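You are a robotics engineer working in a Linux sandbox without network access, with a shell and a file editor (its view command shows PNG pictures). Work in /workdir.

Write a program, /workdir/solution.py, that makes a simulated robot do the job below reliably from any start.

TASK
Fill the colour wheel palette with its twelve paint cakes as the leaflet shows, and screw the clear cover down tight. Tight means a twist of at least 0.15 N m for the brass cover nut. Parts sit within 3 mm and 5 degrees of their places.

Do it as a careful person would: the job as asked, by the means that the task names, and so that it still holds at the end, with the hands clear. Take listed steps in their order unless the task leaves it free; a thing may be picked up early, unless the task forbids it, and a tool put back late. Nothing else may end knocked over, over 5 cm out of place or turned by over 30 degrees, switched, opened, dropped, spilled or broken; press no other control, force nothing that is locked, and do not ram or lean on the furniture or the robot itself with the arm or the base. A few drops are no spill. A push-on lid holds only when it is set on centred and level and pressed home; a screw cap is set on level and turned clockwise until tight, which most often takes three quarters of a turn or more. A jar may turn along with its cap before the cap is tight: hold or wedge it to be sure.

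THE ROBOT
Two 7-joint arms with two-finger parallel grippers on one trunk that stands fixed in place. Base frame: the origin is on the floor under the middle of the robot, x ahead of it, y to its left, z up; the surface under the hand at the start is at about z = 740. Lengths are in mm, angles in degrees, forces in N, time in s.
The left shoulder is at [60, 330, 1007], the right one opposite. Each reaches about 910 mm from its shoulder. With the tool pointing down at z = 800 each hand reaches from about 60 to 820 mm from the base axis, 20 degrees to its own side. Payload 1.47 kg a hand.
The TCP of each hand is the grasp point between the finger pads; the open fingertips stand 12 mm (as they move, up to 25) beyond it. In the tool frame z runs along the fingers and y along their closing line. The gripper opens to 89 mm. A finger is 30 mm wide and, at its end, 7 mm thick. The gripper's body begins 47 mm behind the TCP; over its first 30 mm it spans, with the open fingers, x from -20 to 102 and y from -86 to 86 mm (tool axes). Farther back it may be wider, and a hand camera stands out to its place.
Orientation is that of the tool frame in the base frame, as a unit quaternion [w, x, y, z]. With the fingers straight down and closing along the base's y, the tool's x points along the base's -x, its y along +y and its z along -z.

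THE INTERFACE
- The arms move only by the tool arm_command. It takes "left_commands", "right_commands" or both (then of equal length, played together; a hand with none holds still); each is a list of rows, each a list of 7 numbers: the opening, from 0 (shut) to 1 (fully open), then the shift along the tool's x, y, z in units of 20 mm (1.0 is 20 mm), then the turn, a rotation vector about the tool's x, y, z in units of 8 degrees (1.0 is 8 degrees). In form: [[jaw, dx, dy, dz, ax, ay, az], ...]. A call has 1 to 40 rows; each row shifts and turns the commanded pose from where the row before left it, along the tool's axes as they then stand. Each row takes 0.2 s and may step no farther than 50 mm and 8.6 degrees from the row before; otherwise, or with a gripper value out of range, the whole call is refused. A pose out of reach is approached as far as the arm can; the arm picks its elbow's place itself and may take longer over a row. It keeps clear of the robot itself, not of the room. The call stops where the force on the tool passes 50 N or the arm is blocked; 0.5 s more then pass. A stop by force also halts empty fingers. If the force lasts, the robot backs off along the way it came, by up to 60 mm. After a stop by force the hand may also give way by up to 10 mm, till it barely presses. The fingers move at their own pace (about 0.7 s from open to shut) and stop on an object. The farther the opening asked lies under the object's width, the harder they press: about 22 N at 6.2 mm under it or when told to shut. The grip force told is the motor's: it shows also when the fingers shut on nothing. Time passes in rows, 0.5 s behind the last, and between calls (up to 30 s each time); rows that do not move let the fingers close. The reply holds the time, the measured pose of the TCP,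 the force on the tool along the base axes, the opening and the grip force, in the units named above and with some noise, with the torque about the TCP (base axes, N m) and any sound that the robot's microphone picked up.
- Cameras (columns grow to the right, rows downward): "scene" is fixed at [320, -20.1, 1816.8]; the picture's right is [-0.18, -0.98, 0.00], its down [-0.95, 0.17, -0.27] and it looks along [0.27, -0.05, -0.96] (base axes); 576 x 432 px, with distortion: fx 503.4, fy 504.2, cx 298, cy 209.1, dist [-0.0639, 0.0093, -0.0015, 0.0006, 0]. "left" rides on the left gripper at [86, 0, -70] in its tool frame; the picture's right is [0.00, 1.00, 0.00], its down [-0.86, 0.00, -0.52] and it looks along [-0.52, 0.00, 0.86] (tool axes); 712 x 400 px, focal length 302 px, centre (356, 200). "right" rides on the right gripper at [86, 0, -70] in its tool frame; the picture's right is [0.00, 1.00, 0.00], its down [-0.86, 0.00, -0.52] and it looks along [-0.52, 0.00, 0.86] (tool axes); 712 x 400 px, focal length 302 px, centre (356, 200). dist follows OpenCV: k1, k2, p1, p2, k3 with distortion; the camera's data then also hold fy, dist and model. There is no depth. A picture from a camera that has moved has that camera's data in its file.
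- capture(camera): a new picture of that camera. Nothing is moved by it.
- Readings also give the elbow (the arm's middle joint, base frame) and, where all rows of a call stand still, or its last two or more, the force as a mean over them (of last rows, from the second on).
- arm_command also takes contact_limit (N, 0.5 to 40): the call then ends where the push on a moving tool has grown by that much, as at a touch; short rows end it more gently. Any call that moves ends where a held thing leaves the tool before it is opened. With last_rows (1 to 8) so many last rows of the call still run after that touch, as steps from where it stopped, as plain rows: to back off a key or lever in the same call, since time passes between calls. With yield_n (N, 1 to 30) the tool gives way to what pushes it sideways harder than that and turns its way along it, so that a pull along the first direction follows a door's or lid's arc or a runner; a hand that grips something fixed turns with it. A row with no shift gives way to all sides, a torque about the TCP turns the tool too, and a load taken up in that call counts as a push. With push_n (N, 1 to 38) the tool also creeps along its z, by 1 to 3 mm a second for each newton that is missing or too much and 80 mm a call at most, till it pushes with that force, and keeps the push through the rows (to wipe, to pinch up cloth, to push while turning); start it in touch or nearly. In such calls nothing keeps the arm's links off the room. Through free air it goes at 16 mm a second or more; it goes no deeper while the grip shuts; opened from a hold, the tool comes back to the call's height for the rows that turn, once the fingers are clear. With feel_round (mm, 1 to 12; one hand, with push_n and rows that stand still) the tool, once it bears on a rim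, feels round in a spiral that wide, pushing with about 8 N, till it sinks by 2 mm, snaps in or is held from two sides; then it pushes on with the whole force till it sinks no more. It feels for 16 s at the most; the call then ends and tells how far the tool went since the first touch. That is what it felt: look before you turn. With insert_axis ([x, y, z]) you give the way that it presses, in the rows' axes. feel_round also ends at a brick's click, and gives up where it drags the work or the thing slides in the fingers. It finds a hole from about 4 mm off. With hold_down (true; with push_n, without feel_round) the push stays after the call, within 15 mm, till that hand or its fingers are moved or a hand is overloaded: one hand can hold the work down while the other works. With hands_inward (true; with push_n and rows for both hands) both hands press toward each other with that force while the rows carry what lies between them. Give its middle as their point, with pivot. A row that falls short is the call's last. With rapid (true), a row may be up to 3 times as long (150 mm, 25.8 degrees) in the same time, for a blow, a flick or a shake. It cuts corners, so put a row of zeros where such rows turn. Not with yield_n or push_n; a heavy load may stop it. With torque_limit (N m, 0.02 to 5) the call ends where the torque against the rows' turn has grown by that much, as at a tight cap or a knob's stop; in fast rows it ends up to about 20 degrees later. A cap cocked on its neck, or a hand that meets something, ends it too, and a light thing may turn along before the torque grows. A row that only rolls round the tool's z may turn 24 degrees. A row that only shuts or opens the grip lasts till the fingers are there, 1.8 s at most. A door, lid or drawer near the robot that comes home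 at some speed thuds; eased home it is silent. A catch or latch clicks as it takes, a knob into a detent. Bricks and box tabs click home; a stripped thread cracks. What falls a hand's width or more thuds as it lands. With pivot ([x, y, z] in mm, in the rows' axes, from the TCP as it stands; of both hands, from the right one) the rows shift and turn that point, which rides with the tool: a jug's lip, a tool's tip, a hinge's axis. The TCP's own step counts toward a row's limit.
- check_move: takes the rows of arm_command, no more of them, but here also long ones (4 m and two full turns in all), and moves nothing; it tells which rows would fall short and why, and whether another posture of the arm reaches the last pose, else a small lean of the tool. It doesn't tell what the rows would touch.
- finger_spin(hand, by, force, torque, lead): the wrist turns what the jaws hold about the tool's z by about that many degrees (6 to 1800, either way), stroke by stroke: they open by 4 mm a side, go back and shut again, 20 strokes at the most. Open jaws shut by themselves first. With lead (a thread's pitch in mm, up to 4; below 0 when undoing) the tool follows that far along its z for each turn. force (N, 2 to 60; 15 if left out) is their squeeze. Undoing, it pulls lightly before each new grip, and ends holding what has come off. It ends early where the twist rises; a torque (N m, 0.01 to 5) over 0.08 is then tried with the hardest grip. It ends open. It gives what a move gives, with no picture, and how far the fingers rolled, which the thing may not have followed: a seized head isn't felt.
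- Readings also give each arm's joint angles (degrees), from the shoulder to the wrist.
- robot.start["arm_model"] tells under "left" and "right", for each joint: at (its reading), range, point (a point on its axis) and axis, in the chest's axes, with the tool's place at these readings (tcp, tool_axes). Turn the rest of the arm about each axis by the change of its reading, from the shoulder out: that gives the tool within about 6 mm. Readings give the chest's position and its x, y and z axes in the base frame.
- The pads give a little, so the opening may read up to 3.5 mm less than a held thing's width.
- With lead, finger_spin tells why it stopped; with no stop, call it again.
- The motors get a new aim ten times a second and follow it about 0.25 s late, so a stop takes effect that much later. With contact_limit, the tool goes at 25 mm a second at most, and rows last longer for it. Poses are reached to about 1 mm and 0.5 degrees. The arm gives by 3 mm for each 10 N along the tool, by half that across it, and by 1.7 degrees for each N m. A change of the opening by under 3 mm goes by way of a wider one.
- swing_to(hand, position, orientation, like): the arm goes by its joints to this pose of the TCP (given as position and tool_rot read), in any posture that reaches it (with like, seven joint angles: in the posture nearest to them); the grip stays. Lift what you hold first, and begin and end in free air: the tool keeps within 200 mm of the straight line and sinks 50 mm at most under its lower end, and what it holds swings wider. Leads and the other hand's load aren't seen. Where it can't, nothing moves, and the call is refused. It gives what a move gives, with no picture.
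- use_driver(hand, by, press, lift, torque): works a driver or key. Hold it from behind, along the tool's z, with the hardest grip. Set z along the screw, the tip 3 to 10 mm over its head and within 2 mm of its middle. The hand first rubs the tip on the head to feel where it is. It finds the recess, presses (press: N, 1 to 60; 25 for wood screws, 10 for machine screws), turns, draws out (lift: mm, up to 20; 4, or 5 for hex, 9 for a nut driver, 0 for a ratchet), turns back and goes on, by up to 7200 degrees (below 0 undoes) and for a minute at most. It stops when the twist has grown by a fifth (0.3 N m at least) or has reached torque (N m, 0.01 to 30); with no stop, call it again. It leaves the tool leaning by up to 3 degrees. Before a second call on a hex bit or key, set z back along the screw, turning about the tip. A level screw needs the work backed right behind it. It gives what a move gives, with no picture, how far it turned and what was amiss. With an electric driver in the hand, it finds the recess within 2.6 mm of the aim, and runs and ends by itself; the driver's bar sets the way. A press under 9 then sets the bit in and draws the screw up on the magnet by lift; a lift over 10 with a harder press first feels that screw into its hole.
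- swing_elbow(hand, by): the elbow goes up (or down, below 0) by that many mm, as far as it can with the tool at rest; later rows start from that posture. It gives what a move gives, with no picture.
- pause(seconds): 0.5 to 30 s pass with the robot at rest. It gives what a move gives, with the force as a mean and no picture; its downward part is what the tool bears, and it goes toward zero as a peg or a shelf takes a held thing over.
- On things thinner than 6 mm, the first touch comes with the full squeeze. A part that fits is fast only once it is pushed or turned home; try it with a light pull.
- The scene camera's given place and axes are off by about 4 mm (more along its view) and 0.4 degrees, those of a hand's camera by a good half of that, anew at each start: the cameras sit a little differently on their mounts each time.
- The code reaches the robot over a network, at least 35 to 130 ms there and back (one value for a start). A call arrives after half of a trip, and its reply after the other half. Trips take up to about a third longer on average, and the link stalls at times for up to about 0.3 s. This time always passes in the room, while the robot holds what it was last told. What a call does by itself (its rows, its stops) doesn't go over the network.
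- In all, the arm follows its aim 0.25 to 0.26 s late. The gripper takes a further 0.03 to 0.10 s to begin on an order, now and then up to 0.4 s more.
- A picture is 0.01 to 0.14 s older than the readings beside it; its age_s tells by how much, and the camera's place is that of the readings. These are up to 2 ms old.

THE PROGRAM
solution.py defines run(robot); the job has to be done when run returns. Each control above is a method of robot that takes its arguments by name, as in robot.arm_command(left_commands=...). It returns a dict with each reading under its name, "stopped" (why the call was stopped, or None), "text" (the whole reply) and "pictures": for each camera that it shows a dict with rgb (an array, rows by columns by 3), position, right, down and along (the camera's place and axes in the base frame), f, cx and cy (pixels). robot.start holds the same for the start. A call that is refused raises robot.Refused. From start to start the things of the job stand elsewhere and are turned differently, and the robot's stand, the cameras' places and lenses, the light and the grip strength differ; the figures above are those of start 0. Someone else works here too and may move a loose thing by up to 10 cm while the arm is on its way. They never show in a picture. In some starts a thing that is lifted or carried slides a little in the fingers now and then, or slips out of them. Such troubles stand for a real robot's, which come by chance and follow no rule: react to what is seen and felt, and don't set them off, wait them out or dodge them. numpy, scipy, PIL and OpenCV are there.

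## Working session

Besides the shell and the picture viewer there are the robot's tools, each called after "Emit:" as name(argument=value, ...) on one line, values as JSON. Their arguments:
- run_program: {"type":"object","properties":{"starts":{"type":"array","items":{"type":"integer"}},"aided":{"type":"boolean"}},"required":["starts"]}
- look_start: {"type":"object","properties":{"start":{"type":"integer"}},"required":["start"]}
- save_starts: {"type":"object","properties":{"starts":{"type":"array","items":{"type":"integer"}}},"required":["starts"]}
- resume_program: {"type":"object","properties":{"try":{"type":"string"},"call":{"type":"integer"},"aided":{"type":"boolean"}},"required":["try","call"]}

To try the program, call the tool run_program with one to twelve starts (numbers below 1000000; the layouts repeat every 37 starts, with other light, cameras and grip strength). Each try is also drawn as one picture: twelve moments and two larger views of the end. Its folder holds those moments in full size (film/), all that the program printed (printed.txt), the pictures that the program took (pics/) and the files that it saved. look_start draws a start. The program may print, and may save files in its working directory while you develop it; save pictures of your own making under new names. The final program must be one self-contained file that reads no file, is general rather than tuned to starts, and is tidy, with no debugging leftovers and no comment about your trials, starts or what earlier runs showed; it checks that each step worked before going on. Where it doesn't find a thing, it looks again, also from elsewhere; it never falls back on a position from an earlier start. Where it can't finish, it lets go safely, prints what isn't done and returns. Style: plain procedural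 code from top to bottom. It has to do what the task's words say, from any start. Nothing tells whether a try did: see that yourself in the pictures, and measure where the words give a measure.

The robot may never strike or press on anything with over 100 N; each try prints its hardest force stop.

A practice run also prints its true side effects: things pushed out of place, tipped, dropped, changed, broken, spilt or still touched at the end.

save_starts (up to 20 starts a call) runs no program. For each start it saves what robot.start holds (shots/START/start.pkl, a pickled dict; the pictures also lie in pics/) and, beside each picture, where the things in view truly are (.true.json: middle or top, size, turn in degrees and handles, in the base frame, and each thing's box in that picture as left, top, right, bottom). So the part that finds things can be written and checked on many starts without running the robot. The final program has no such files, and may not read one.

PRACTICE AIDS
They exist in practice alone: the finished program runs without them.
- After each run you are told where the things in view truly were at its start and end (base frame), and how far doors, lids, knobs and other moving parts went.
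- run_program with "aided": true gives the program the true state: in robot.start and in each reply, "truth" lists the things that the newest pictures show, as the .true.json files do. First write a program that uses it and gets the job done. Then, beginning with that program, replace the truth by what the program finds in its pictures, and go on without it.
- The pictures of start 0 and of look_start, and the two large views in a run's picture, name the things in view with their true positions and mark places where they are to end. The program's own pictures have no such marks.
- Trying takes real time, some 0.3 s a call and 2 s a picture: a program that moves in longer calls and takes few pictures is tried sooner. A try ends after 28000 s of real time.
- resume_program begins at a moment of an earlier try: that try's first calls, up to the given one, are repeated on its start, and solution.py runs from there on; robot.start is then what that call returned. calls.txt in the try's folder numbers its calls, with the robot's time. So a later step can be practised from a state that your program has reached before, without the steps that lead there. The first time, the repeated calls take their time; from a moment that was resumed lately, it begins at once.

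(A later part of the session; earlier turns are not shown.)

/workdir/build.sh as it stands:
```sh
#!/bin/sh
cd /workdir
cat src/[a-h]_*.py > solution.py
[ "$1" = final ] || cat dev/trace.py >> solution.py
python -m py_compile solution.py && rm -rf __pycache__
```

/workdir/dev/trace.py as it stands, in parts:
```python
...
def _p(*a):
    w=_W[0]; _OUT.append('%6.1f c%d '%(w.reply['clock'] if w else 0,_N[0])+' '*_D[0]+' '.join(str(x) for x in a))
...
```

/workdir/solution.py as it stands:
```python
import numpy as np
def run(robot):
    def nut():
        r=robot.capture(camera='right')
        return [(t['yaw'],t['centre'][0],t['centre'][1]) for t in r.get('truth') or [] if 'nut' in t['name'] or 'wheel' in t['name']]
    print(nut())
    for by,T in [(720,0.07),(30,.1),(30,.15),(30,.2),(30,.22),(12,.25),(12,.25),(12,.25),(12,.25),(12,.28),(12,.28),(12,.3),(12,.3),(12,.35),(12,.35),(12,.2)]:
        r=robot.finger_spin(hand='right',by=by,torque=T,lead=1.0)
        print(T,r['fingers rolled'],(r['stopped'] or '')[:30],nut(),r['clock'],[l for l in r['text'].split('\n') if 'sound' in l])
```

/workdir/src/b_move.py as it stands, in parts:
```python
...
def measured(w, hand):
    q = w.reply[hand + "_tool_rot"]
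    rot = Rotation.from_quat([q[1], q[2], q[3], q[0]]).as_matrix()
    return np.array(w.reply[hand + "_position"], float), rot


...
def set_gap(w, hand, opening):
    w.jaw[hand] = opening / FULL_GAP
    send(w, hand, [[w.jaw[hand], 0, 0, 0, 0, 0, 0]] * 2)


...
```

Emit:
resume_program(try="023_start4", call=652, aided=true)

```text
start 4: the program ran to its end; ended at 981 s after 33 calls; force stops 0; side effects: none; picture: runs/028_start4/film.png
truly, at the start (base frame, mm): colour wheel palette middle [656.0, -53.0, 780.0], turned 89.0 degrees; yellow paint cake middle [389.0, 96.0, 750.0], turned 44.0 degrees; orange paint cake middle [617.0, 160.0, 759.0], turned -164.0 degrees; red paint cake middle [714.0, 322.0, 750.0], turned 39.0 degrees; pink paint cake middle [615.0, 333.0, 750.0], turned 58.0 degrees; purple paint cake middle [489.0, -1.0, 750.0], turned -69.0 degrees; blue paint cake middle [611.0, 225.0, 759.0], turned -14.0 degrees; teal paint cake middle [573.0, 300.0, 753.0], turned -180.0 degrees; green paint cake middle [685.0, 253.0, 759.0], turned 53.0 degrees; brown paint cake middle [827.0, 241.0, 759.0], turned -121.0 degrees; black paint cake middle [808.0, -30.0, 759.0], turned 4.0 degrees; grey paint cake middle [857.0, 58.0, 759.0], turned 135.0 degrees; white paint cake middle [710.0, 120.0, 759.0], turned -35.0 degrees; clear palette cover middle [709.0, -396.0, 758.0], turned 149.0 degrees; brass cover nut middle [643.0, -234.0, 756.0], turned 175.0 degrees
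truly, at the end (base frame, mm): colour wheel palette middle [627.0, -64.0, 780.0], turned 89.0 degrees; yellow paint cake middle [553.0, -62.0, 768.0], turned 10.0 degrees; orange paint cake middle [562.0, -26.0, 771.0], turned -127.0 degrees; red paint cake middle [591.0, 2.0, 768.0], turned 38.0 degrees; pink paint cake middle [629.0, 11.0, 768.0], turned 44.0 degrees; purple paint cake middle [666.0, 1.0, 768.0], turned -121.0 degrees; blue paint cake middle [693.0, -28.0, 768.0], turned -98.0 degrees; teal paint cake middle [702.0, -66.0, 768.0], turned -28.0 degrees; green paint cake middle [691.0, -104.0, 771.0], turned 81.0 degrees; brown paint cake middle [562.0, -100.0, 768.0], turned 1.0 degrees; black paint cake middle [626.0, -139.0, 768.0], turned 46.0 degrees; grey paint cake middle [588.0, -127.0, 771.0], turned 100.0 degrees; white paint cake middle [560.0, -99.0, 788.0], turned 49.0 degrees; clear palette cover middle [627.0, -64.0, 801.0], turned 174.0 degrees; brass cover nut middle [643.0, -234.0, 756.0], turned 175.0 degrees; paint project board middle [710.0, -65.0, 744.0], turned -90.0 degrees
[(89.0, 627.0, -64.0), (175.0, 643.0, -234.0)]
0.07 0.0 the jaws are shut, and hold no [(89.0, 627.0, -64.0), (175.0, 643.0, -234.0)] 948.5 []
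0.1 0.0 the jaws are shut, and hold no [(89.0, 627.0, -64.0), (175.0, 643.0, -234.0)] 950.6 []
0.15 0.0 the jaws are shut, and hold no [(89.0, 627.0, -64.0), (175.0, 643.0, -234.0)] 952.7 []
0.2 0.0 the jaws are shut, and hold no [(89.0, 627.0, -64.0), (175.0, 643.0, -234.0)] 954.9 []
0.22 0.0 the jaws are shut, and hold no [(89.0, 627.0, -64.0), (175.0, 643.0, -234.0)] 957.0 []
0.25 0.0 the jaws are shut, and hold no [(89.0, 627.0, -64.0), (175.0, 643.0, -234.0)] 959.1 []
0.25 0.0 the jaws are shut, and hold no [(89.0, 627.0, -64.0), (175.0, 643.0, -234.0)] 961.2 []
0.25 0.0 the jaws are shut, and hold no [(89.0, 627.0, -64.0), (175.0, 643.0, -234.0)] 963.4 []
0.25 0.0 the jaws are shut, and hold no [(89.0, 627.0, -64.0), (175.0, 643.0, -234.0)] 965.5 []
0.28 0.0 the jaws are shut, and hold no [(89.0, 627.0, -64.0), (175.0, 643.0, -234.0)] 967.8 []
0.28 0.0 the jaws are shut, and hold no [(89.0, 627.0, -64.0), (175.0, 643.0, -234.0)] 969.9 []
0.3 0.0 the jaws are shut, and hold no [(89.0, 627.0, -64.0), (175.0, 643.0, -234.0)] 972.0 []
0.3 0.0 the jaws are shut, and hold no [(89.0, 627.0, -64.0), (175.0, 643.0, -234.0)] 974.2 []
0.35 0.0 the jaws are shut, and hold no [(89.0, 627.0, -64.0), (175.0, 643.0, -234.0)] 976.3 []
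0.35 0.0 the jaws are shut, and hold no [(89.0, 627.0, -64.0), (175.0, 643.0, -234.0)] 978.4 []
0.2 0.0 the jaws are shut, and hold no [(89.0, 627.0, -64.0), (175.0, 643.0, -234.0)] 980.5 []
```

```bash
cd /workdir && cat > dev/curve.py <<'E'

_spin=spin
def spin(w,by,T):
    r=_spin(w,by,T); rolled=w.reply['fingers rolled']; z=w.reply['right_position']; keep=w.reply
    c=w.robot.capture(camera='right'); w.reply=keep
    _p('CURVE',by,T,rolled,r,z,[(t['yaw'],t['centre']) for t in c.get('truth') or [] if 'nut' in t['name'] or 'wheel' in t['name']])
    return r
_sd=screw_down
def screw_down(w):
    _p('CURVE grip',w.reply['right_finger_force'])
    r=_sd(w)
    for by,T in [(10,.25)]*5+[(10,.28)]*2+[(10,.32)]*2+[(10,.22)]: spin(w,by,T)
    return r
E
./build.sh; cat dev/curve.py >> solution.py
```

```text
(no output)
```

Emit:
run_program(starts=[6,7,12,1,20], aided=true)

```text
start 6: the program ran to its end; ended at 1002 s after 511 calls; force stops 0; side effects: none; picture: runs/029_start6/film.png
truly, at the start (base frame, mm): colour wheel palette middle [611.0, -148.0, 780.0], turned -1.0 degrees; yellow paint cake middle [626.0, 2.0, 759.0], turned 102.0 degrees; orange paint cake middle [473.0, 51.0, 759.0], turned 47.0 degrees; red paint cake middle [406.0, -207.0, 750.0], turned 90.0 degrees; pink paint cake middle [440.0, -10.0, 754.0], turned 12.0 degrees; purple paint cake middle [450.0, 234.0, 750.0], turned 136.0 degrees; blue paint cake middle [315.0, -19.0, 750.0], turned -109.0 degrees; teal paint cake middle [667.0, 104.0, 759.0], turned 115.0 degrees; green paint cake middle [650.0, 246.0, 750.0], turned -78.0 degrees; brown paint cake middle [751.0, -73.0, 759.0], turned 83.0 degrees; black paint cake middle [504.0, 238.0, 750.0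], turned 136.0 degrees; grey paint cake middle [377.0, -84.0, 750.0], turned 100.0 degrees; white paint cake middle [595.0, 257.0, 750.0], turned 66.0 degrees; clear palette cover middle [537.0, -453.0, 758.0], turned -79.0 degrees; brass cover nut middle [460.0, -179.0, 756.0], turned 41.0 degrees; paint project board middle [610.0, -165.0, 744.0], turned -90.0 degrees
truly, at the end (base frame, mm): colour wheel palette middle [604.0, -156.0, 780.0], turned 0.0 degrees; yellow paint cake middle [604.0, -81.0, 768.0], turned 94.0 degrees; orange paint cake middle [642.0, -91.0, 768.0], turned -1.0 degrees; red paint cake middle [669.0, -119.0, 768.0], turned 29.0 degrees; pink paint cake middle [679.0, -156.0, 768.0], turned -77.0 degrees; purple paint cake middle [669.0, -193.0, 768.0], turned 173.0 degrees; blue paint cake middle [642.0, -221.0, 768.0], turned -117.0 degrees; teal paint cake middle [605.0, -231.0, 768.0], turned 91.0 degrees; green paint cake middle [567.0, -221.0, 768.0], turned -121.0 degrees; brown paint cake middle [539.0, -194.0, 768.0], turned 6.0 degrees; black paint cake middle [529.0, -156.0, 768.0], turned -158.0 degrees; grey paint cake middle [539.0, -119.0, 768.0], turned 133.0 degrees; white paint cake middle [567.0, -91.0, 768.0], turned 61.0 degrees; clear palette cover middle [605.0, -156.0, 789.0], turned -50.0 degrees; brass cover nut middle [604.0, -156.0, 806.0], turned 10.0 degrees; paint project board middle [610.0, -164.0, 744.0], turned -90.0 degrees
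Done.
calls 511 pics 91 cpu 90 elbow (357.9, 1) wall 493

start 7: the program ran to its end; ended at 1160 s after 639 calls; force stops 0; side effects: none; picture: runs/029_start7/film.png
truly, at the start (base frame, mm): colour wheel palette middle [570.0, -165.0, 780.0], turned -90.0 degrees; yellow paint cake middle [740.0, 76.0, 759.0], turned -85.0 degrees; orange paint cake middle [548.0, 188.0, 750.0], turned 118.0 degrees; red paint cake middle [538.0, 74.0, 759.0], turned -40.0 degrees; pink paint cake middle [678.0, 45.0, 759.0], turned 90.0 degrees; purple paint cake middle [392.0, -25.0, 750.0], turned -52.0 degrees; blue paint cake middle [468.0, 249.0, 750.0], turned -174.0 degrees; teal paint cake middle [746.0, 21.0, 759.0], turned -33.0 degrees; green paint cake middle [416.0, -163.0, 750.0], turned 11.0 degrees; brown paint cake middle [666.0, 215.0, 750.0], turned -175.0 degrees; black paint cake middle [571.0, 122.0, 759.0], turned -23.0 degrees; grey paint cake middle [290.0, 120.0, 750.0], turned 138.0 degrees; white paint cake middle [725.0, -31.0, 759.0], turned 101.0 degrees; clear palette cover middle [638.0, -464.0, 758.0], turned 167.0 degrees; brass cover nut middle [731.0, -88.0, 756.0], turned 9.0 degrees; paint project board middle [610.0, -165.0, 744.0], turned -90.0 degrees
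truly, at the end (base frame, mm): colour wheel palette middle [567.0, -170.0, 780.0], turned -91.0 degrees; yellow paint cake middle [642.0, -171.0, 768.0], turned -99.0 degrees; orange paint cake middle [632.0, -208.0, 768.0], turned 152.0 degrees; red paint cake middle [604.0, -235.0, 768.0], turned -49.0 degrees; pink paint cake middle [567.0, -244.0, 768.0], turned 64.0 degrees; purple paint cake middle [528.0, -234.0, 768.0], turned -100.0 degrees; blue paint cake middle [501.0, -206.0, 768.0], turned 112.0 degrees; teal paint cake middle [492.0, -169.0, 768.0], turned 32.0 degrees; green paint cake middle [502.0, -132.0, 768.0], turned 51.0 degrees; brown paint cake middle [530.0, -105.0, 768.0], turned -169.0 degrees; black paint cake middle [568.0, -95.0, 768.0], turned -43.0 degrees; grey paint cake middle [605.0, -105.0, 768.0], turned 93.0 degrees; white paint cake middle [632.0, -133.0, 768.0], turned 17.0 degrees; clear palette cover middle [567.0, -170.0, 789.0], turned -163.0 degrees; brass cover nut middle [567.0, -170.0, 806.0], turned -34.0 degrees; paint project board middle [610.0, -165.0, 744.0], turned -90.0 degrees
Done.
calls 639 pics 106 cpu 123 elbow (354.1, 1) wall 493

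start 12: the program ran to its end; ended at 1181 s after 607 calls; force stops 0; side effects: none; picture: runs/029_start12/film.png
truly, at the start (base frame, mm): colour wheel palette middle [671.0, -138.0, 780.0], turned -94.0 degrees; yellow paint cake middle [796.0, 239.0, 754.0], turned 5.0 degrees; orange paint cake middle [806.0, 143.0, 759.0], turned -105.0 degrees; red paint cake middle [415.0, 112.0, 750.0], turned 97.0 degrees; pink paint cake middle [527.0, -33.0, 759.0], turned 132.0 degrees; purple paint cake middle [719.0, 160.0, 759.0], turned 152.0 degrees; blue paint cake middle [592.0, 239.0, 754.0], turned 147.0 degrees; teal paint cake middle [443.0, -139.0, 750.0], turned 9.0 degrees; green paint cake middle [446.0, -72.0, 750.0], turned -93.0 degrees; brown paint cake middle [723.0, 111.0, 759.0], turned -16.0 degrees; black paint cake middle [539.0, -109.0, 759.0], turned -88.0 degrees; grey paint cake middle [645.0, 57.0, 759.0], turned -18.0 degrees; white paint cake middle [392.0, -6.0, 750.0], turned 177.0 degrees; clear palette cover middle [665.0, -404.0, 758.0], turned 171.0 degrees; brass cover nut middle [504.0, 55.0, 756.0], turned 151.0 degrees; paint project board middle [660.0, -115.0, 744.0], turned -90.0 degrees
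truly, at the end (base frame, mm): colour wheel palette middle [654.0, -153.0, 780.0], turned -94.0 degrees; yellow paint cake middle [728.0, -157.0, 768.0], turned -43.0 degrees; orange paint cake middle [716.0, -194.0, 768.0], turned -38.0 degrees; red paint cake middle [687.0, -220.0, 768.0], turned 100.0 degrees; pink paint cake middle [649.0, -228.0, 768.0], turned 113.0 degrees; purple paint cake middle [612.0, -215.0, 768.0], turned 110.0 degrees; blue paint cake middle [587.0, -185.0, 768.0], turned 26.0 degrees; teal paint cake middle [579.0, -147.0, 768.0], turned 67.0 degrees; green paint cake middle [591.0, -111.0, 768.0], turned -62.0 degrees; brown paint cake middle [620.0, -86.0, 768.0], turned -10.0 degrees; black paint cake middle [659.0, -78.0, 768.0], turned -88.0 degrees; grey paint cake middle [695.0, -90.0, 768.0], turned -66.0 degrees; white paint cake middle [721.0, -119.0, 768.0], turned -103.0 degrees; clear palette cover middle [654.0, -152.0, 789.0], turned -168.0 degrees; brass cover nut middle [654.0, -153.0, 806.0], turned 87.0 degrees
Done.
calls 607 pics 100 cpu 102 elbow (351.2, 4) wall 543

start 1: the program ran to its end; ended at 1100 s after 603 calls; force stops 0; side effects: none; picture: runs/029_start1/film.png
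truly, at the start (base frame, mm): colour wheel palette middle [386.0, -86.0, 776.0], turned -179.0 degrees; yellow paint cake middle [760.0, 203.0, 759.0], turned -164.0 degrees; orange paint cake middle [795.0, 140.0, 753.0], turned 91.0 degrees; red paint cake middle [662.0, 29.0, 759.0], turned -12.0 degrees; pink paint cake middle [739.0, -17.0, 759.0], turned 177.0 degrees; purple paint cake middle [598.0, 161.0, 759.0], turned 131.0 degrees; blue paint cake middle [600.0, 7.0, 759.0], turned 22.0 degrees; teal paint cake middle [598.0, 223.0, 759.0], turned -170.0 degrees; green paint cake middle [655.0, 106.0, 759.0], turned 178.0 degrees; brown paint cake middle [717.0, 273.0, 750.0], turned -34.0 degrees; black paint cake middle [358.0, 250.0, 750.0], turned 77.0 degrees; grey paint cake middle [427.0, 53.0, 753.0], turned 93.0 degrees; white paint cake middle [505.0, 142.0, 759.0], turned 19.0 degrees; clear palette cover middle [638.0, -383.0, 758.0], turned 76.0 degrees; brass cover nut middle [714.0, -95.0, 756.0], turned 125.0 degrees; paint project board middle [610.0, -115.0, 744.0], turned -90.0 degrees
truly, at the end (base frame, mm): colour wheel palette middle [385.0, -89.0, 776.0], turned -179.0 degrees; yellow paint cake middle [387.0, -164.0, 764.0], turned 173.0 degrees; orange paint cake middle [349.0, -155.0, 762.0], turned 120.0 degrees; red paint cake middle [321.0, -128.0, 761.0], turned -83.0 degrees; pink paint cake middle [311.0, -91.0, 760.0], turned 92.0 degrees; purple paint cake middle [320.0, -53.0, 761.0], turned -10.0 degrees; blue paint cake middle [347.0, -25.0, 762.0], turned 41.0 degrees; teal paint cake middle [384.0, -14.0, 764.0], turned 169.0 degrees; green paint cake middle [421.0, -23.0, 766.0], turned 122.0 degrees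; brown paint cake middle [450.0, -51.0, 768.0], turned -119.0 degrees; black paint cake middle [460.0, -87.0, 769.0], turned 132.0 degrees; grey paint cake middle [451.0, -125.0, 768.0], turned 11.0 degrees; white paint cake middle [424.0, -153.0, 767.0], turned 15.0 degrees; clear palette cover middle [384.0, -89.0, 786.0], turned 127.0 degrees; brass cover nut middle [384.0, -89.0, 802.0], turned 117.0 degrees
Done.
calls 603 pics 102 cpu 117 elbow (420.5, 1) wall 544

start 20: the program ran to its end; ended at 951 s after 505 calls; force stops 0; side effects: none; picture: runs/029_start20/film.png
truly, at the start (base frame, mm): colour wheel palette middle [686.0, -184.0, 780.0], turned 89.0 degrees; yellow paint cake middle [650.0, 0.0, 759.0], turned -73.0 degrees; orange paint cake middle [541.0, -239.0, 759.0], turned 38.0 degrees; red paint cake middle [511.0, -173.0, 759.0], turned 173.0 degrees; pink paint cake middle [418.0, 70.0, 750.0], turned 126.0 degrees; purple paint cake middle [418.0, -247.0, 750.0], turned 5.0 degrees; blue paint cake middle [432.0, 207.0, 750.0], turned -22.0 degrees; teal paint cake middle [466.0, -32.0, 750.0], turned 155.0 degrees; green paint cake middle [325.0, 22.0, 750.0], turned 19.0 degrees; brown paint cake middle [552.0, -107.0, 759.0], turned -39.0 degrees; black paint cake middle [711.0, -9.0, 759.0], turned 113.0 degrees; grey paint cake middle [783.0, -12.0, 759.0], turned 63.0 degrees; white paint cake middle [467.0, -93.0, 750.0], turned 163.0 degrees; clear palette cover middle [646.0, -456.0, 758.0], turned 59.0 degrees; brass cover nut middle [403.0, -97.0, 747.0], turned 10.0 degrees; paint project board middle [660.0, -165.0, 744.0], turned -90.0 degrees
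truly, at the end (base frame, mm): colour wheel palette middle [671.0, -186.0, 780.0], turned 89.0 degrees; yellow paint cake middle [597.0, -185.0, 768.0], turned -83.0 degrees; orange paint cake middle [607.0, -148.0, 768.0], turned 87.0 degrees; red paint cake middle [635.0, -121.0, 768.0], turned -167.0 degrees; pink paint cake middle [672.0, -111.0, 768.0], turned 18.0 degrees; purple paint cake middle [710.0, -122.0, 768.0], turned -15.0 degrees; blue paint cake middle [737.0, -150.0, 768.0], turned -87.0 degrees; teal paint cake middle [746.0, -188.0, 768.0], turned 44.0 degrees; green paint cake middle [735.0, -225.0, 768.0], turned 40.0 degrees; brown paint cake middle [708.0, -252.0, 768.0], turned -20.0 degrees; black paint cake middle [671.0, -261.0, 768.0], turned 98.0 degrees; grey paint cake middle [633.0, -250.0, 768.0], turned -17.0 degrees; white paint cake middle [606.0, -222.0, 768.0], turned 73.0 degrees; clear palette cover middle [672.0, -187.0, 789.0], turned 79.0 degrees; brass cover nut middle [671.0, -186.0, 806.0], turned -42.0 degrees
Done.
calls 505 pics 86 cpu 91 elbow (355.7, 4) wall 493
```

```bash
cd /workdir && for d in runs/029_*; do echo $d; grep -E "CURVE|!!" $(find $d -name trace.txt) | sed -E 's/^ *[0-9.]+ c[0-9]+ +//; s/\.0//g' | cut -c1-170; done
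```

```text
runs/029_start1
CURVE grip 21.8
CURVE 720 07 720 False [383, -88.9, 829.3] [(-179, [386, -89, 776]), (143, [384, -89, 806])]
CURVE 720 07 720 False [382.9, -88.8, 827.2] [(-179, [386, -89, 776]), (143, [384, -89, 804])]
CURVE 720 07 693 True [382.4, -89.2, 825.3] [(-179, [385, -89, 776]), (138, [384, -89, 802])]
CURVE 30 0.22 1 True [382.6, -89.1, 825.4] [(-179, [385, -89, 776]), (121, [384, -89, 802])]
CURVE 10 0.25 10 False [382.6, -89.2, 825.4] [(-179, [385, -89, 776]), (119, [384, -89, 802])]
CURVE 10 0.25 10 False [382.4, -89.2, 825.5] [(-179, [385, -89, 776]), (119, [384, -89, 802])]
CURVE 10 0.25 10 False [382, -89.2, 825.3] [(-179, [385, -89, 776]), (118, [384, -89, 802])]
CURVE 10 0.25 10 False [382, -89, 825.3] [(-179, [385, -89, 776]), (118, [384, -89, 802])]
CURVE 10 0.25 10 False [381.7, -89.1, 825] [(-179, [385, -89, 776]), (118, [384, -89, 802])]
CURVE 10 0.28 10 False [381.9, -88.9, 825.1] [(-179, [385, -89, 776]), (118, [384, -89, 802])]
CURVE 10 0.28 10 False [381.9, -89.1, 825.1] [(-179, [385, -89, 776]), (117, [384, -89, 802])]
CURVE 10 0.32 10 False [382, -89, 825.2] [(-179, [385, -89, 776]), (117, [384, -89, 802])]
CURVE 10 0.32 10 False [382.1, -89.3, 825.2] [(-179, [385, -89, 776]), (117, [384, -89, 802])]
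CURVE 10 0.22 10 False [382.1, -89.2, 825.2] [(-179, [385, -89, 776]), (117, [384, -89, 802])]
runs/029_start12
CURVE grip 27.9
CURVE 720 07 720 False [654.1, -152.8, 832.2] [(-94, [654, -152, 780]), (118, [654, -152, 810])]
CURVE 720 07 720 False [653.8, -152.5, 831.3] [(-94, [654, -152, 780]), (115, [654, -152, 808])]
CURVE 720 07 710 True [653.7, -152.8, 830.2] [(-94, [654, -152, 780]), (115, [654, -152, 806])]
CURVE 30 0.22 11 True [653.8, -152.8, 830.3] [(-94, [654, -152, 780]), (97, [654, -152, 806])]
CURVE 10 0.25 0 True [653.9, -152.7, 830.4] [(-94, [654, -152, 780]), (93, [654, -152, 806])]
CURVE 10 0.25 0 True [654.1, -152.7, 830.5] [(-94, [654, -152, 780]), (90, [654, -152, 806])]
CURVE 10 0.25 0 True [654.3, -152.8, 830.9] [(-94, [654, -152, 780]), (89, [654, -152, 806])]
CURVE 10 0.25 0 True [654.4, -152.9, 831] [(-94, [654, -152, 780]), (88, [654, -152, 806])]
CURVE 10 0.25 0 True [655, -153, 831.1] [(-94, [654, -152, 780]), (88, [654, -152, 806])]
CURVE 10 0.28 10 False [655, -153.3, 831.2] [(-94, [654, -152, 780]), (88, [654, -152, 806])]
CURVE 10 0.28 0 True [654.5, -152.9, 831.3] [(-94, [654, -152, 780]), (88, [654, -152, 806])]
CURVE 10 0.32 0 True [654.2, -153.1, 831.2] [(-94, [654, -153, 780]), (88, [654, -153, 806])]
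CURVE 10 0.32 10 False [653.9, -152.9, 831.2] [(-94, [654, -153, 780]), (87, [654, -153, 806])]
CURVE 10 0.22 10 False [653.7, -152.8, 831.3] [(-94, [654, -153, 780]), (87, [654, -153, 806])]
runs/029_start20
CURVE grip 26.7
CURVE 720 07 720 False [671.8, -185.7, 832.6] [(89, [672, -186, 780]), (-10, [672, -186, 810])]
CURVE 720 07 720 False [671.5, -185.8, 831.7] [(89, [672, -186, 780]), (-8, [672, -186, 808])]
CURVE 720 07 720 False [671.8, -185.7, 829.8] [(89, [672, -186, 780]), (-6, [672, -186, 806])]
CURVE 720 07 2 True [671.8, -185.8, 829.8] [(89, [672, -186, 780]), (-16, [672, -186, 806])]
CURVE 30 0.22 11 True [671.9, -185.9, 829.8] [(89, [672, -186, 780]), (-36, [672, -186, 806])]
CURVE 10 0.25 0 True [672.6, -186.4, 830] [(89, [672, -186, 780]), (-39, [672, -186, 806])]
CURVE 10 0.25 0 True [672.4, -186.4, 829.9] [(89, [672, -186, 780]), (-40, [672, -186, 806])]
CURVE 10 0.25 10 False [672.6, -186.5, 829.8] [(89, [672, -186, 780]), (-41, [672, -186, 806])]
CURVE 10 0.25 10 False [672.2, -186.9, 829.8] [(89, [672, -186, 780]), (-41, [672, -186, 806])]
CURVE 10 0.25 0 True [672.3, -187.3, 829.8] [(89, [672, -186, 780]), (-41, [672, -186, 806])]
CURVE 10 0.28 10 False [672, -187, 829.8] [(89, [672, -186, 780]), (-41, [672, -186, 806])]
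CURVE 10 0.28 0 True [671.9, -187.3, 829.9] [(89, [672, -186, 780]), (-41, [672, -186, 806])]
CURVE 10 0.32 10 False [671.8, -187.1, 829.9] [(89, [672, -186, 780]), (-42, [672, -186, 806])]
CURVE 10 0.32 10 False [671.7, -186.9, 829.8] [(89, [672, -186, 780]), (-42, [672, -186, 806])]
CURVE 10 0.22 0 True [671.6, -186.5, 829.9] [(89, [671, -186, 780]), (-42, [671, -186, 806])]
runs/029_start6
CURVE grip 27.9
CURVE 720 07 720 False [604.5, -156.1, 831.6] [(0, [604, -156, 780]), (35, [604, -156, 810])]
CURVE 720 07 720 False [604.3, -156.1, 830.6] [(0, [604, -157, 780]), (33, [604, -157, 808])]
CURVE 720 07 675 True [603.9, -155.3, 829.4] [(0, [604, -156, 780]), (34, [604, -156, 806])]
CURVE 30 0.22 30 False [604.3, -155.5, 829.4] [(0, [604, -156, 780]), (19, [604, -156, 806])]
CURVE 30 0.22 1 True [604.4, -155.7, 829.5] [(0, [604, -156, 780]), (13, [604, -156, 806])]
CURVE 10 0.25 0 True [604.5, -155.6, 829.5] [(0, [604, -156, 780]), (12, [604, -156, 806])]
CURVE 10 0.25 10 False [604.6, -155.8, 829.5] [(0, [604, -156, 780]), (11, [604, -156, 806])]
CURVE 10 0.25 0 True [604.5, -156.1, 829.5] [(0, [604, -156, 780]), (11, [604, -156, 806])]
CURVE 10 0.25 0 True [604.5, -156.1, 829.5] [(0, [604, -156, 780]), (11, [604, -156, 806])]
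CURVE 10 0.25 0 True [604.6, -156.1, 829.5] [(0, [604, -156, 780]), (11, [604, -156, 806])]
CURVE 10 0.28 10 False [604.4, -156.4, 829.6] [(0, [604, -156, 780]), (11, [604, -156, 806])]
CURVE 10 0.28 10 False [604, -156.4, 829.9] [(0, [604, -156, 780]), (10, [604, -156, 806])]
CURVE 10 0.32 10 False [604, -156.5, 829.9] [(0, [604, -156, 780]), (10, [604, -156, 806])]
CURVE 10 0.32 9 False [604, -156.4, 830.1] [(0, [604, -156, 780]), (10, [604, -156, 806])]
CURVE 10 0.22 0 True [604.1, -156.3, 830.1] [(0, [604, -156, 780]), (10, [604, -156, 806])]
runs/029_start7
CURVE grip 24.7
CURVE 720 07 720 False [567.4, -168.8, 834.4] [(-90, [568, -169, 780]), (-4, [568, -169, 810])]
CURVE 720 07 720 False [567.1, -169.2, 833.8] [(-90, [568, -169, 780]), (-3, [568, -169, 808])]
CURVE 720 07 720 False [567.9, -169.2, 833.2] [(-90, [568, -170, 780]), (-3, [568, -170, 806])]
CURVE 720 07 2 True [567.9, -169.5, 833.5] [(-91, [568, -170, 780]), (-12, [568, -170, 806])]
CURVE 30 0.22 11 True [568.2, -169.7, 833.6] [(-91, [568, -170, 780]), (-31, [568, -170, 806])]
CURVE 10 0.25 0 True [568.6, -169.8, 833.5] [(-91, [568, -170, 780]), (-33, [568, -170, 806])]
CURVE 10 0.25 0 True [568.8, -170, 833.6] [(-91, [568, -170, 780]), (-33, [568, -170, 806])]
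CURVE 10 0.25 0 True [569.4, -170.3, 833.4] [(-91, [568, -170, 780]), (-33, [568, -170, 806])]
CURVE 10 0.25 10 False [569.1, -170.5, 833.5] [(-91, [568, -170, 780]), (-33, [568, -170, 806])]
CURVE 10 0.25 10 False [569, -170.7, 833.6] [(-91, [568, -170, 780]), (-33, [568, -170, 806])]
CURVE 10 0.28 10 False [568.9, -170.1, 833] [(-91, [568, -170, 780]), (-34, [568, -170, 806])]
CURVE 10 0.28 10 False [568.3, -170.3, 833.4] [(-91, [568, -170, 780]), (-34, [568, -170, 806])]
CURVE 10 0.32 10 False [567.8, -170.8, 833.5] [(-91, [567, -170, 780]), (-34, [567, -170, 806])]
CURVE 10 0.32 10 False [567.6, -170.9, 833.6] [(-91, [567, -170, 780]), (-34, [567, -170, 806])]
CURVE 10 0.22 0 True [567, -170, 833.7] [(-91, [567, -170, 780]), (-34, [567, -170, 806])]
```

```bash
cd /workdir && grep -E "finger_spin" $(find runs/029_start1 -name trace.txt) | head -5 | cut -c1-120; grep -E "finger_spin" $(find runs/029_start7 -name trace.txt) | head -6 | cut -c1-120; cat > solution.py <<'E'
import numpy as np
def run(robot):
    def nut():
        r=robot.capture(camera='right')
        return [(t['yaw'],t['centre'][0],t['centre'][1]) for t in r.get('truth') or [] if 'nut' in t['name'] or 'wheel' in t['name']]
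    print(nut())
    for step,n in ((1,12),(1,12),(3,4),(3,4),(.4,30),(.4,30)):
        r=robot.arm_command(right_commands=[[0,0,0,0,0,0,0]]*2)
        r=robot.arm_command(right_commands=[[0,0,0,0,0,0,step/8]]*n)
        print(step,n,r['right_finger_force'],r['right_torque'],r['right_ft_force'],nut())
    for k in range(8):
        r=robot.arm_command(right_commands=[[0,0,0,0,0,0,-1/8]]*4)
        print('back',r['right_torque'],nut())
E
```

```text
 858.4 c568  ! finger_spin {'hand': 'right', 'by': 720, 'torque': 0.07, 'lead': 1.0} [383.  -88.9 829.3] 41.6 720.0 
 907.5 c570  ! finger_spin {'hand': 'right', 'by': 720, 'torque': 0.07, 'lead': 1.0} [382.9 -88.8 827.2] 41.6 720.0 
 957.0 c572  ! finger_spin {'hand': 'right', 'by': 720, 'torque': 0.07, 'lead': 1.0} [382.4 -89.2 825.3] 41.6 693.0 the 
1013.3 c574  ! finger_spin {'hand': 'right', 'by': 30, 'torque': 0.22, 'lead': 1.0} [382.6 -89.1 825.4] 41.6 1.0 the twi
1025.8 c576  ! finger_spin {'hand': 'right', 'by': 10, 'torque': 0.25, 'lead': 1.0} [382.6 -89.2 825.4] 42.0 10.0 
 902.0 c602  ! finger_spin {'hand': 'right', 'by': 720, 'torque': 0.07, 'lead': 1.0} [ 567.4 -168.8  834.4] 41.9 720.0 
 941.8 c604  ! finger_spin {'hand': 'right', 'by': 720, 'torque': 0.07, 'lead': 1.0} [ 567.1 -169.2  833.8] 41.9 720.0 
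 990.5 c606  ! finger_spin {'hand': 'right', 'by': 720, 'torque': 0.07, 'lead': 1.0} [ 567.9 -169.2  833.2] 41.9 720.0 
1039.5 c608  ! finger_spin {'hand': 'right', 'by': 720, 'torque': 0.07, 'lead': 1.0} [ 567.9 -169.5  833.5] 41.9 2.0 the
1059.5 c610  ! finger_spin {'hand': 'right', 'by': 30, 'torque': 0.22, 'lead': 1.0} [ 568.2 -169.7  833.6] 41.9 11.0 the
1071.8 c612  ! finger_spin {'hand': 'right', 'by': 10, 'torque': 0.25, 'lead': 1.0} [ 568.6 -169.8  833.5] 41.9 0.0 the 
```

Emit:
resume_program(try="029_start1", call=578, aided=true)

```text
start 1: the program ran to its end; ended at 899 s after 35 calls; force stops 0; side effects: none; picture: runs/030_start1/film.png
truly, at the start (base frame, mm): colour wheel palette middle [386.0, -86.0, 776.0], turned -179.0 degrees; yellow paint cake middle [760.0, 203.0, 759.0], turned -164.0 degrees; orange paint cake middle [795.0, 140.0, 753.0], turned 91.0 degrees; red paint cake middle [662.0, 29.0, 759.0], turned -12.0 degrees; pink paint cake middle [739.0, -17.0, 759.0], turned 177.0 degrees; purple paint cake middle [598.0, 161.0, 759.0], turned 131.0 degrees; blue paint cake middle [600.0, 7.0, 759.0], turned 22.0 degrees; teal paint cake middle [598.0, 223.0, 759.0], turned -170.0 degrees; green paint cake middle [655.0, 106.0, 759.0], turned 178.0 degrees; brown paint cake middle [717.0, 273.0, 750.0], turned -34.0 degrees; black paint cake middle [358.0, 250.0, 750.0], turned 77.0 degrees; grey paint cake middle [427.0, 53.0, 753.0], turned 93.0 degrees; white paint cake middle [505.0, 142.0, 759.0], turned 19.0 degrees; clear palette cover middle [638.0, -383.0, 758.0], turned 76.0 degrees; brass cover nut middle [714.0, -95.0, 756.0], turned 125.0 degrees; paint project board middle [610.0, -115.0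, 744.0], turned -90.0 degrees
truly, at the end (base frame, mm): colour wheel palette middle [385.0, -87.0, 776.0], turned -178.0 degrees; yellow paint cake middle [388.0, -163.0, 764.0], turned 174.0 degrees; orange paint cake middle [351.0, -154.0, 762.0], turned 120.0 degrees; red paint cake middle [322.0, -127.0, 761.0], turned -83.0 degrees; pink paint cake middle [311.0, -90.0, 760.0], turned 93.0 degrees; purple paint cake middle [319.0, -53.0, 761.0], turned -8.0 degrees; blue paint cake middle [346.0, -24.0, 762.0], turned 41.0 degrees; teal paint cake middle [383.0, -13.0, 764.0], turned 172.0 degrees; green paint cake middle [421.0, -21.0, 766.0], turned 124.0 degrees; brown paint cake middle [449.0, -47.0, 773.0], turned -125.0 degrees; black paint cake middle [460.0, -84.0, 773.0], turned 132.0 degrees; grey paint cake middle [452.0, -121.0, 771.0], turned 17.0 degrees; white paint cake middle [426.0, -150.0, 769.0], turned 21.0 degrees; clear palette cover middle [384.0, -87.0, 789.0], turned 126.0 degrees; brass cover nut middle [714.0, -95.0, 756.0], turned 125.0 degrees; paint project board middle [610.0, -115.0, 744.0], turned -90.0 degrees
[(-178.0, 385.0, -87.0), (125.0, 714.0, -95.0)]
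1 12 17.8 [-0.04, -0.06, 0.01] [0.6, 0.1, -0.5] [(-178.0, 385.0, -87.0), (125.0, 714.0, -95.0)]
1 12 18.0 [0.02, 0.03, -0.02] [-0.4, 1.1, -0.9] [(-178.0, 385.0, -87.0), (125.0, 714.0, -95.0)]
3 4 17.9 [-0.01, 0.02, 0.03] [0.0, -0.6, 0.7] [(-178.0, 385.0, -87.0), (125.0, 714.0, -95.0)]
3 4 17.7 [-0.03, 0.0, 0.03] [1.0, -0.7, 1.1] [(-178.0, 385.0, -87.0), (125.0, 714.0, -95.0)]
0.4 30 17.5 [0.0, -0.01, 0.02] [0.5, -0.5, 0.6] [(-178.0, 385.0, -87.0), (125.0, 714.0, -95.0)]
0.4 30 17.9 [-0.02, -0.02, 0.0] [-0.1, -0.2, -0.4] [(-178.0, 385.0, -87.0), (125.0, 714.0, -95.0)]
back [0.0, 0.0, -0.02] [(-178.0, 385.0, -87.0), (125.0, 714.0, -95.0)]
back [-0.02, -0.01, 0.01] [(-178.0, 385.0, -87.0), (125.0, 714.0, -95.0)]
back [-0.03, -0.01, -0.06] [(-178.0, 385.0, -87.0), (125.0, 714.0, -95.0)]
back [-0.01, -0.02, 0.01] [(-178.0, 385.0, -87.0), (125.0, 714.0, -95.0)]
back [0.01, -0.02, 0.02] [(-178.0, 385.0, -87.0), (125.0, 714.0, -95.0)]
back [0.03, 0.02, 0.03] [(-178.0, 385.0, -87.0), (125.0, 714.0, -95.0)]
back [-0.01, 0.0, -0.01] [(-178.0, 385.0, -87.0), (125.0, 714.0, -95.0)]
back [0.02, -0.01, -0.01] [(-178.0, 385.0, -87.0), (125.0, 714.0, -95.0)]
```

Emit:
resume_program(try="029_start7", call=614, aided=true)

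```text
start 7: the program ran to its end; ended at 985 s after 35 calls; force stops 0; side effects: none; picture: runs/031_start7/film.png
truly, at the start (base frame, mm): colour wheel palette middle [570.0, -165.0, 780.0], turned -90.0 degrees; yellow paint cake middle [740.0, 76.0, 759.0], turned -85.0 degrees; orange paint cake middle [548.0, 188.0, 750.0], turned 118.0 degrees; red paint cake middle [538.0, 74.0, 759.0], turned -40.0 degrees; pink paint cake middle [678.0, 45.0, 759.0], turned 90.0 degrees; purple paint cake middle [392.0, -25.0, 750.0], turned -52.0 degrees; blue paint cake middle [468.0, 249.0, 750.0], turned -174.0 degrees; teal paint cake middle [746.0, 21.0, 759.0], turned -33.0 degrees; green paint cake middle [416.0, -163.0, 750.0], turned 11.0 degrees; brown paint cake middle [666.0, 215.0, 750.0], turned -175.0 degrees; black paint cake middle [571.0, 122.0, 759.0], turned -23.0 degrees; grey paint cake middle [290.0, 120.0, 750.0], turned 138.0 degrees; white paint cake middle [725.0, -31.0, 759.0], turned 101.0 degrees; clear palette cover middle [638.0, -464.0, 758.0], turned 167.0 degrees; brass cover nut middle [731.0, -88.0, 756.0], turned 9.0 degrees; paint project board middle [610.0, -165.0, 744.0], turned -90.0 degrees
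truly, at the end (base frame, mm): colour wheel palette middle [566.0, -169.0, 780.0], turned -93.0 degrees; yellow paint cake middle [641.0, -173.0, 768.0], turned -101.0 degrees; orange paint cake middle [629.0, -210.0, 768.0], turned 149.0 degrees; red paint cake middle [599.0, -236.0, 768.0], turned -53.0 degrees; pink paint cake middle [562.0, -244.0, 768.0], turned 66.0 degrees; purple paint cake middle [540.0, -230.0, 776.0], turned -104.0 degrees; blue paint cake middle [499.0, -202.0, 768.0], turned 109.0 degrees; teal paint cake middle [491.0, -165.0, 768.0], turned 32.0 degrees; green paint cake middle [504.0, -128.0, 768.0], turned 49.0 degrees; brown paint cake middle [533.0, -102.0, 768.0], turned -169.0 degrees; black paint cake middle [570.0, -94.0, 768.0], turned -46.0 degrees; grey paint cake middle [607.0, -106.0, 768.0], turned 93.0 degrees; white paint cake middle [633.0, -135.0, 768.0], turned 14.0 degrees; clear palette cover middle [566.0, -169.0, 792.0], turned -161.0 degrees; brass cover nut middle [731.0, -88.0, 756.0], turned 9.0 degrees; paint project board middle [610.0, -165.0, 744.0], turned -90.0 degrees
[(-93.0, 566.0, -169.0), (9.0, 731.0, -88.0)]
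1 12 17.7 [0.02, 0.01, -0.01] [-0.5, 0.3, 0.7] [(-93.0, 566.0, -169.0), (9.0, 731.0, -88.0)]
1 12 18.2 [0.0, 0.02, 0.0] [0.1, -0.1, 0.4] [(-93.0, 566.0, -169.0), (9.0, 731.0, -88.0)]
3 4 18.1 [0.01, 0.01, 0.0] [0.3, -0.8, 0.3] [(-93.0, 566.0, -169.0), (9.0, 731.0, -88.0)]
3 4 18.0 [0.01, 0.0, -0.05] [-0.7, -0.1, 0.2] [(-93.0, 566.0, -169.0), (9.0, 731.0, -88.0)]
0.4 30 18.7 [0.0, 0.01, -0.02] [-0.1, -0.4, 0.7] [(-93.0, 566.0, -169.0), (9.0, 731.0, -88.0)]
0.4 30 17.9 [-0.04, 0.02, -0.01] [0.5, -0.3, -0.5] [(-93.0, 566.0, -169.0), (9.0, 731.0, -88.0)]
back [0.03, -0.01, 0.0] [(-93.0, 566.0, -169.0), (9.0, 731.0, -88.0)]
back [-0.02, 0.01, -0.01] [(-93.0, 566.0, -169.0), (9.0, 731.0, -88.0)]
back [-0.01, -0.03, -0.03] [(-93.0, 566.0, -169.0), (9.0, 731.0, -88.0)]
back [0.01, 0.01, 0.03] [(-93.0, 566.0, -169.0), (9.0, 731.0, -88.0)]
back [0.01, 0.01, 0.0] [(-93.0, 566.0, -169.0), (9.0, 731.0, -88.0)]
back [0.02, 0.01, -0.02] [(-93.0, 566.0, -169.0), (9.0, 731.0, -88.0)]
back [-0.01, -0.01, -0.01] [(-93.0, 566.0, -169.0), (9.0, 731.0, -88.0)]
back [0.02, -0.02, 0.01] [(-93.0, 566.0, -169.0), (9.0, 731.0, -88.0)]
```

```bash
cd /workdir && cat > dev/curve.py <<'E'

def _nut(w):
    keep=w.reply; c=w.robot.capture(camera='right'); w.reply=keep
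    return [(t['yaw'],t['centre']) for t in c.get('truth') or [] if 'nut' in t['name'] or 'wheel' in t['name']]
_spin=spin
def spin(w,by,T):
    r=_spin(w,by,T); _p('CURVE',by,T,w.reply['fingers rolled'],r,w.reply['right_position'],_nut(w))
    return r
_sd=screw_down
def screw_down(w):
    _p('CURVE grip',w.reply['right_finger_force'])
    r=_sd(w)
    for by,T in [(10,.25)]*2: spin(w,by,T)
    set_gap(w,'right',0.0)
    for step,n in ((1,10),(1,10),(3,3),(3,3),(.3,30),(.3,30)):
        q=w.robot.arm_command(right_commands=[[0,0,0,0,0,0,step/8]]*n); w.reply=q
        _p('CURVE roll',step,n,q['right_finger_force'],q['right_torque'],q['right_ft_force'],_nut(w))
    for k in range(6):
        q=w.robot.arm_command(right_commands=[[0,0,0,0,0,0,-1/8]]*4); w.reply=q
        _p('CURVE back',q['right_torque'],_nut(w))
    w.aim['right']=measured(w,'right')
    return r
E
./build.sh; cat dev/curve.py >> solution.py
```

```text
(no output)
```

Emit:
run_program(starts=[1,0,13,38], aided=true)

```text
start 1: the simulator could not run this start; take another

start 0: the simulator could not run this start; take another

start 13: the simulator could not run this start; take another

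start 38: the program ran to its end; ended at 430 s after 254 calls; force stops 0; side effects: none; picture: runs/032_start38/film.png
truly, at the start (base frame, mm): colour wheel palette middle [386.0, -86.0, 776.0], turned -179.0 degrees; yellow paint cake middle [760.0, 203.0, 759.0], turned -164.0 degrees; orange paint cake middle [795.0, 140.0, 753.0], turned 91.0 degrees; red paint cake middle [662.0, 29.0, 759.0], turned -12.0 degrees; pink paint cake middle [739.0, -17.0, 759.0], turned 177.0 degrees; purple paint cake middle [598.0, 161.0, 759.0], turned 131.0 degrees; blue paint cake middle [600.0, 7.0, 759.0], turned 22.0 degrees; teal paint cake middle [598.0, 223.0, 759.0], turned -170.0 degrees; green paint cake middle [655.0, 106.0, 759.0], turned 178.0 degrees; brown paint cake middle [717.0, 273.0, 750.0], turned -34.0 degrees; black paint cake middle [358.0, 250.0, 750.0], turned 77.0 degrees; grey paint cake middle [427.0, 53.0, 753.0], turned 93.0 degrees; white paint cake middle [505.0, 142.0, 759.0], turned 19.0 degrees; clear palette cover middle [638.0, -383.0, 758.0], turned 77.0 degrees; brass cover nut middle [714.0, -95.0, 756.0], turned 126.0 degrees; paint project board middle [610.0, -115.0, 744.0], turned -90.0 degrees
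truly, at the end (base frame, mm): colour wheel palette middle [386.0, -86.0, 776.0], turned -179.0 degrees; yellow paint cake middle [388.0, -161.0, 764.0], turned 173.0 degrees; orange paint cake middle [887.0, 133.0, 753.0], turned 79.0 degrees; red paint cake middle [662.0, 29.0, 759.0], turned -12.0 degrees; pink paint cake middle [739.0, -17.0, 759.0], turned 177.0 degrees; purple paint cake middle [598.0, 161.0, 759.0], turned 131.0 degrees; blue paint cake middle [600.0, 7.0, 759.0], turned 22.0 degrees; teal paint cake middle [598.0, 223.0, 759.0], turned -170.0 degrees; green paint cake middle [655.0, 106.0, 759.0], turned 178.0 degrees; brown paint cake middle [717.0, 273.0, 750.0], turned -34.0 degrees; black paint cake middle [358.0, 250.0, 750.0], turned 77.0 degrees; grey paint cake middle [427.0, 53.0, 753.0], turned 93.0 degrees; white paint cake middle [505.0, 142.0, 759.0], turned 19.0 degrees; clear palette cover middle [638.0, -383.0, 758.0], turned 77.0 degrees; brass cover nut middle [714.0, -95.0, 756.0], turned 126.0 degrees
Stopped: the orange part won't go to its place
Not in place: orange, red, pink, purple, blue, teal, green, brown, black, grey, white, cover, nut
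calls 254 pics 57 cpu 107 elbow (381.6, 1) wall 543
```

```bash
cd /workdir && for d in runs/032_*; do echo $d; grep -E "CURVE|!!" $(find $d -name trace.txt) | sed -E 's/^ *[0-9.]+ c[0-9]+ +//; s/\.0([], )])/\1/g' | cut -c1-170; done
```

```text
runs/032_start0
runs/032_start1
runs/032_start13
runs/032_start38
```

```bash
cd /workdir; df -h . /tmp | cat; free -g; du -sh runs; ls runs/032_start1 runs/032_start38; cat $(find runs/032_start38 -name trace.txt) | sed -n '/===== orange/,$p' | cut -c1-200 | head -150
```

```text
Filesystem      Size  Used Avail Use% Mounted on
/dev/vda        252G  6.2G   75G   8% /
/dev/vda        252G  6.2G   75G   8% /
               total        used        free      shared  buff/cache   available
Mem:               3           0           3           0           0           3
Swap:              0           0           0
4.6G	runs
runs/032_start1:
pics
printed.txt
solution.py

runs/032_start38:
calls.txt
film
film.png
pics
printed.txt
solution.py
trace.pkl
trace.txt
 168.7 c101 bring_home ===== orange
 168.7 c101   plan_grasp left [797. 145. 775.] h2 t16 cost72  
 171.3 c103     swing right [-14. -29.  -0. 138.   0.  70. -14.]
 179.8 c107   inspect #20 False [793.8 138.7 753. ] t90>3 s0.24 true [887. 133. 753.] t90 
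 179.8 c107   search orange (array([796.3, 140.8, 753. ]),) from #21
 186.9 c112     swing left [10. 45. -2. 58.  2. 77. 15.]
 191.6 c115   search -> [886.9 133.1 753. ] t90>-15 s0.51 true [887. 133. 753.] t90 
 191.6 c115  take None [4s]
 191.6 c115   plan_grasp None 
 191.6 c115   search orange (array([886.9, 133.1, 753. ]),) from #23
 201.7 c120     swing left [ 9. 44. -1. 59.  0. 77. 15.]
 206.3 c123   search -> [888.  132.6 753. ] t90>-15 s0.64 true [887. 133. 753.] t90 
 206.3 c123  take None [4s]
 206.3 c123   plan_grasp None 
 206.3 c123   search orange (array([888. , 132.6, 753. ]),) from #25
 215.8 c128     swing left [ 9. 45. -1. 58.  1. 77. 15.]
 221.2 c131   search -> [888.5 132.2 753. ] t90>-15 s0.61 true [887. 133. 753.] t90 
 221.2 c131  take None [4s]
 221.2 c131   plan_grasp None 
 221.2 c131   search orange (array([888.5, 132.2, 753. ]),) from #27
 230.2 c136     swing left [10. 44. -2. 59.  1. 77. 14.]
 234.2 c139   search -> [887.1 132.2 753. ] t90>-15 s0.54 true [887. 133. 753.] t90 
 234.2 c139  take None [4s]
 234.2 c139   plan_grasp None [3s]
 234.2 c139   search orange (array([887.1, 132.2, 753. ]),) from #29
 242.8 c144     swing left [10. 45. -2. 58.  2. 77. 14.]
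 246.6 c147   search -> [887.6 132.3 753. ] t90>-15 s0.59 true [887. 133. 753.] t90 
 246.6 c147  take None [4s]
 246.6 c147   plan_grasp None 
 246.6 c147   search orange (array([887.6, 132.3, 753. ]),) from #31
 254.8 c152     swing left [ 9. 44. -1. 59.  0. 77. 15.]
 259.5 c155   search -> [888.7 132.8 753. ] t90>-15 s0.64 true [887. 133. 753.] t90 
 259.5 c155  take None [4s]
 259.5 c155   plan_grasp None 
 259.5 c155   search orange (array([888.7, 132.8, 753. ]),) from #33
 268.1 c160     swing left [10. 45. -2. 58.  1. 77. 15.]
 273.0 c163   search -> [888.7 132.1 753. ] t90>-15 s0.62 true [887. 133. 753.] t90 
 273.0 c163  take None [4s]
 273.0 c163   plan_grasp None 
 273.0 c163   search orange (array([888.7, 132.1, 753. ]),) from #35
 282.9 c168     swing left [10. 44. -2. 59.  2. 77. 14.]
 286.9 c171   search -> [888.2 132.8 753. ] t90>-15 s0.65 true [887. 133. 753.] t90 
 286.9 c171  take None [4s]
 286.9 c171   plan_grasp None 
 286.9 c171   search orange (array([888.2, 132.8, 753. ]),) from #37
 295.4 c176     swing left [10. 45. -3. 58.  2. 77. 14.]
 300.2 c179   search -> [888.5 132.4 753. ] t90>-15 s0.62 true [887. 133. 753.] t90 
 300.2 c179  take None [4s]
 300.2 c179   plan_grasp None 
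 300.2 c179   search orange (array([888.5, 132.4, 753. ]),) from #39
 309.8 c184     swing left [ 9. 45. -0. 58.  0. 77. 15.]
 314.4 c187   search -> [889.1 134.1 753. ] t90>-15 s0.56 true [887. 133. 753.] t90 
 314.4 c187  take None [4s]
 314.4 c187   plan_grasp None 
 314.4 c187   search orange (array([889.1, 134.1, 753. ]),) from #41
 324.2 c192     swing left [ 9. 45. -1. 58.  1. 77. 14.]
 328.3 c195   search -> [888.6 132.7 753. ] t90>-15 s0.63 true [887. 133. 753.] t90 
 328.3 c195  take None [4s]
 328.3 c195   plan_grasp None [3s]
 328.3 c195   search orange (array([888.6, 132.7, 753. ]),) from #43
 336.8 c200     swing left [ 9. 45. -2. 58.  1. 77. 14.]
 340.9 c203   search -> [888.8 134.  753. ] t90>-15 s0.58 true [887. 133. 753.] t90 
 340.9 c203  take None [5s]
 340.9 c203   plan_grasp None [3s]
 340.9 c203   search orange (array([888.8, 134. , 753. ]),) from #45
 351.4 c208     swing left [10. 45. -2. 59.  2. 77. 14.]
 355.3 c211   search -> [888.1 134.2 753. ] t90>-15 s0.59 true [887. 133. 753.] t90 
 355.3 c211  take None [5s]
 355.3 c211   plan_grasp None [3s]
 355.3 c211   search orange (array([888.1, 134.2, 753. ]),) from #47
 364.8 c216     swing left [ 9. 45. -1. 58.  1. 77. 14.]
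 369.5 c219   search -> [888.3 132.7 753. ] t90>-15 s0.65 true [887. 133. 753.] t90 
 369.5 c219  take None [4s]
 369.5 c219   plan_grasp None 
 369.5 c219   search orange (array([888.3, 132.7, 753. ]),) from #49
 378.0 c224     swing left [ 9. 45. -2. 58.  1. 77. 14.]
 382.7 c227   search -> [889.1 133.  753. ] t90>-15 s0.60 true [887. 133. 753.] t90 
 382.7 c227  take None [4s]
 382.7 c227   plan_grasp None 
 382.7 c227   search orange (array([889.1, 133. , 753. ]),) from #51
 391.5 c232     swing left [10. 45. -2. 58.  2. 77. 14.]
 395.5 c235   search -> [888.6 132.3 753. ] t90>-15 s0.61 true [887. 133. 753.] t90 
 395.5 c235  take None [3s]
 395.5 c235   plan_grasp None 
 395.5 c235   search orange (array([888.6, 132.3, 753. ]),) from #53
 404.5 c240     swing left [10. 45. -3. 58.  2. 77. 14.]
 409.9 c243   search -> [888.9 132.1 753. ] t90>-15 s0.59 true [887. 133. 753.] t90 
 409.9 c243  take None [4s]
 409.9 c243   plan_grasp None 
 409.9 c243   search orange (array([888.9, 132.1, 753. ]),) from #55
 419.2 c248     swing left [ 9. 45. -0. 58.  0. 77. 15.]
 424.6 c251   search -> [888.4 134.1 753. ] t90>-15 s0.61 true [887. 133. 753.] t90 
 424.6 c251  take None [3s]
 426.9 c253  swing left [  4. -28.  -0. 138.   0.  70.   4.]
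```

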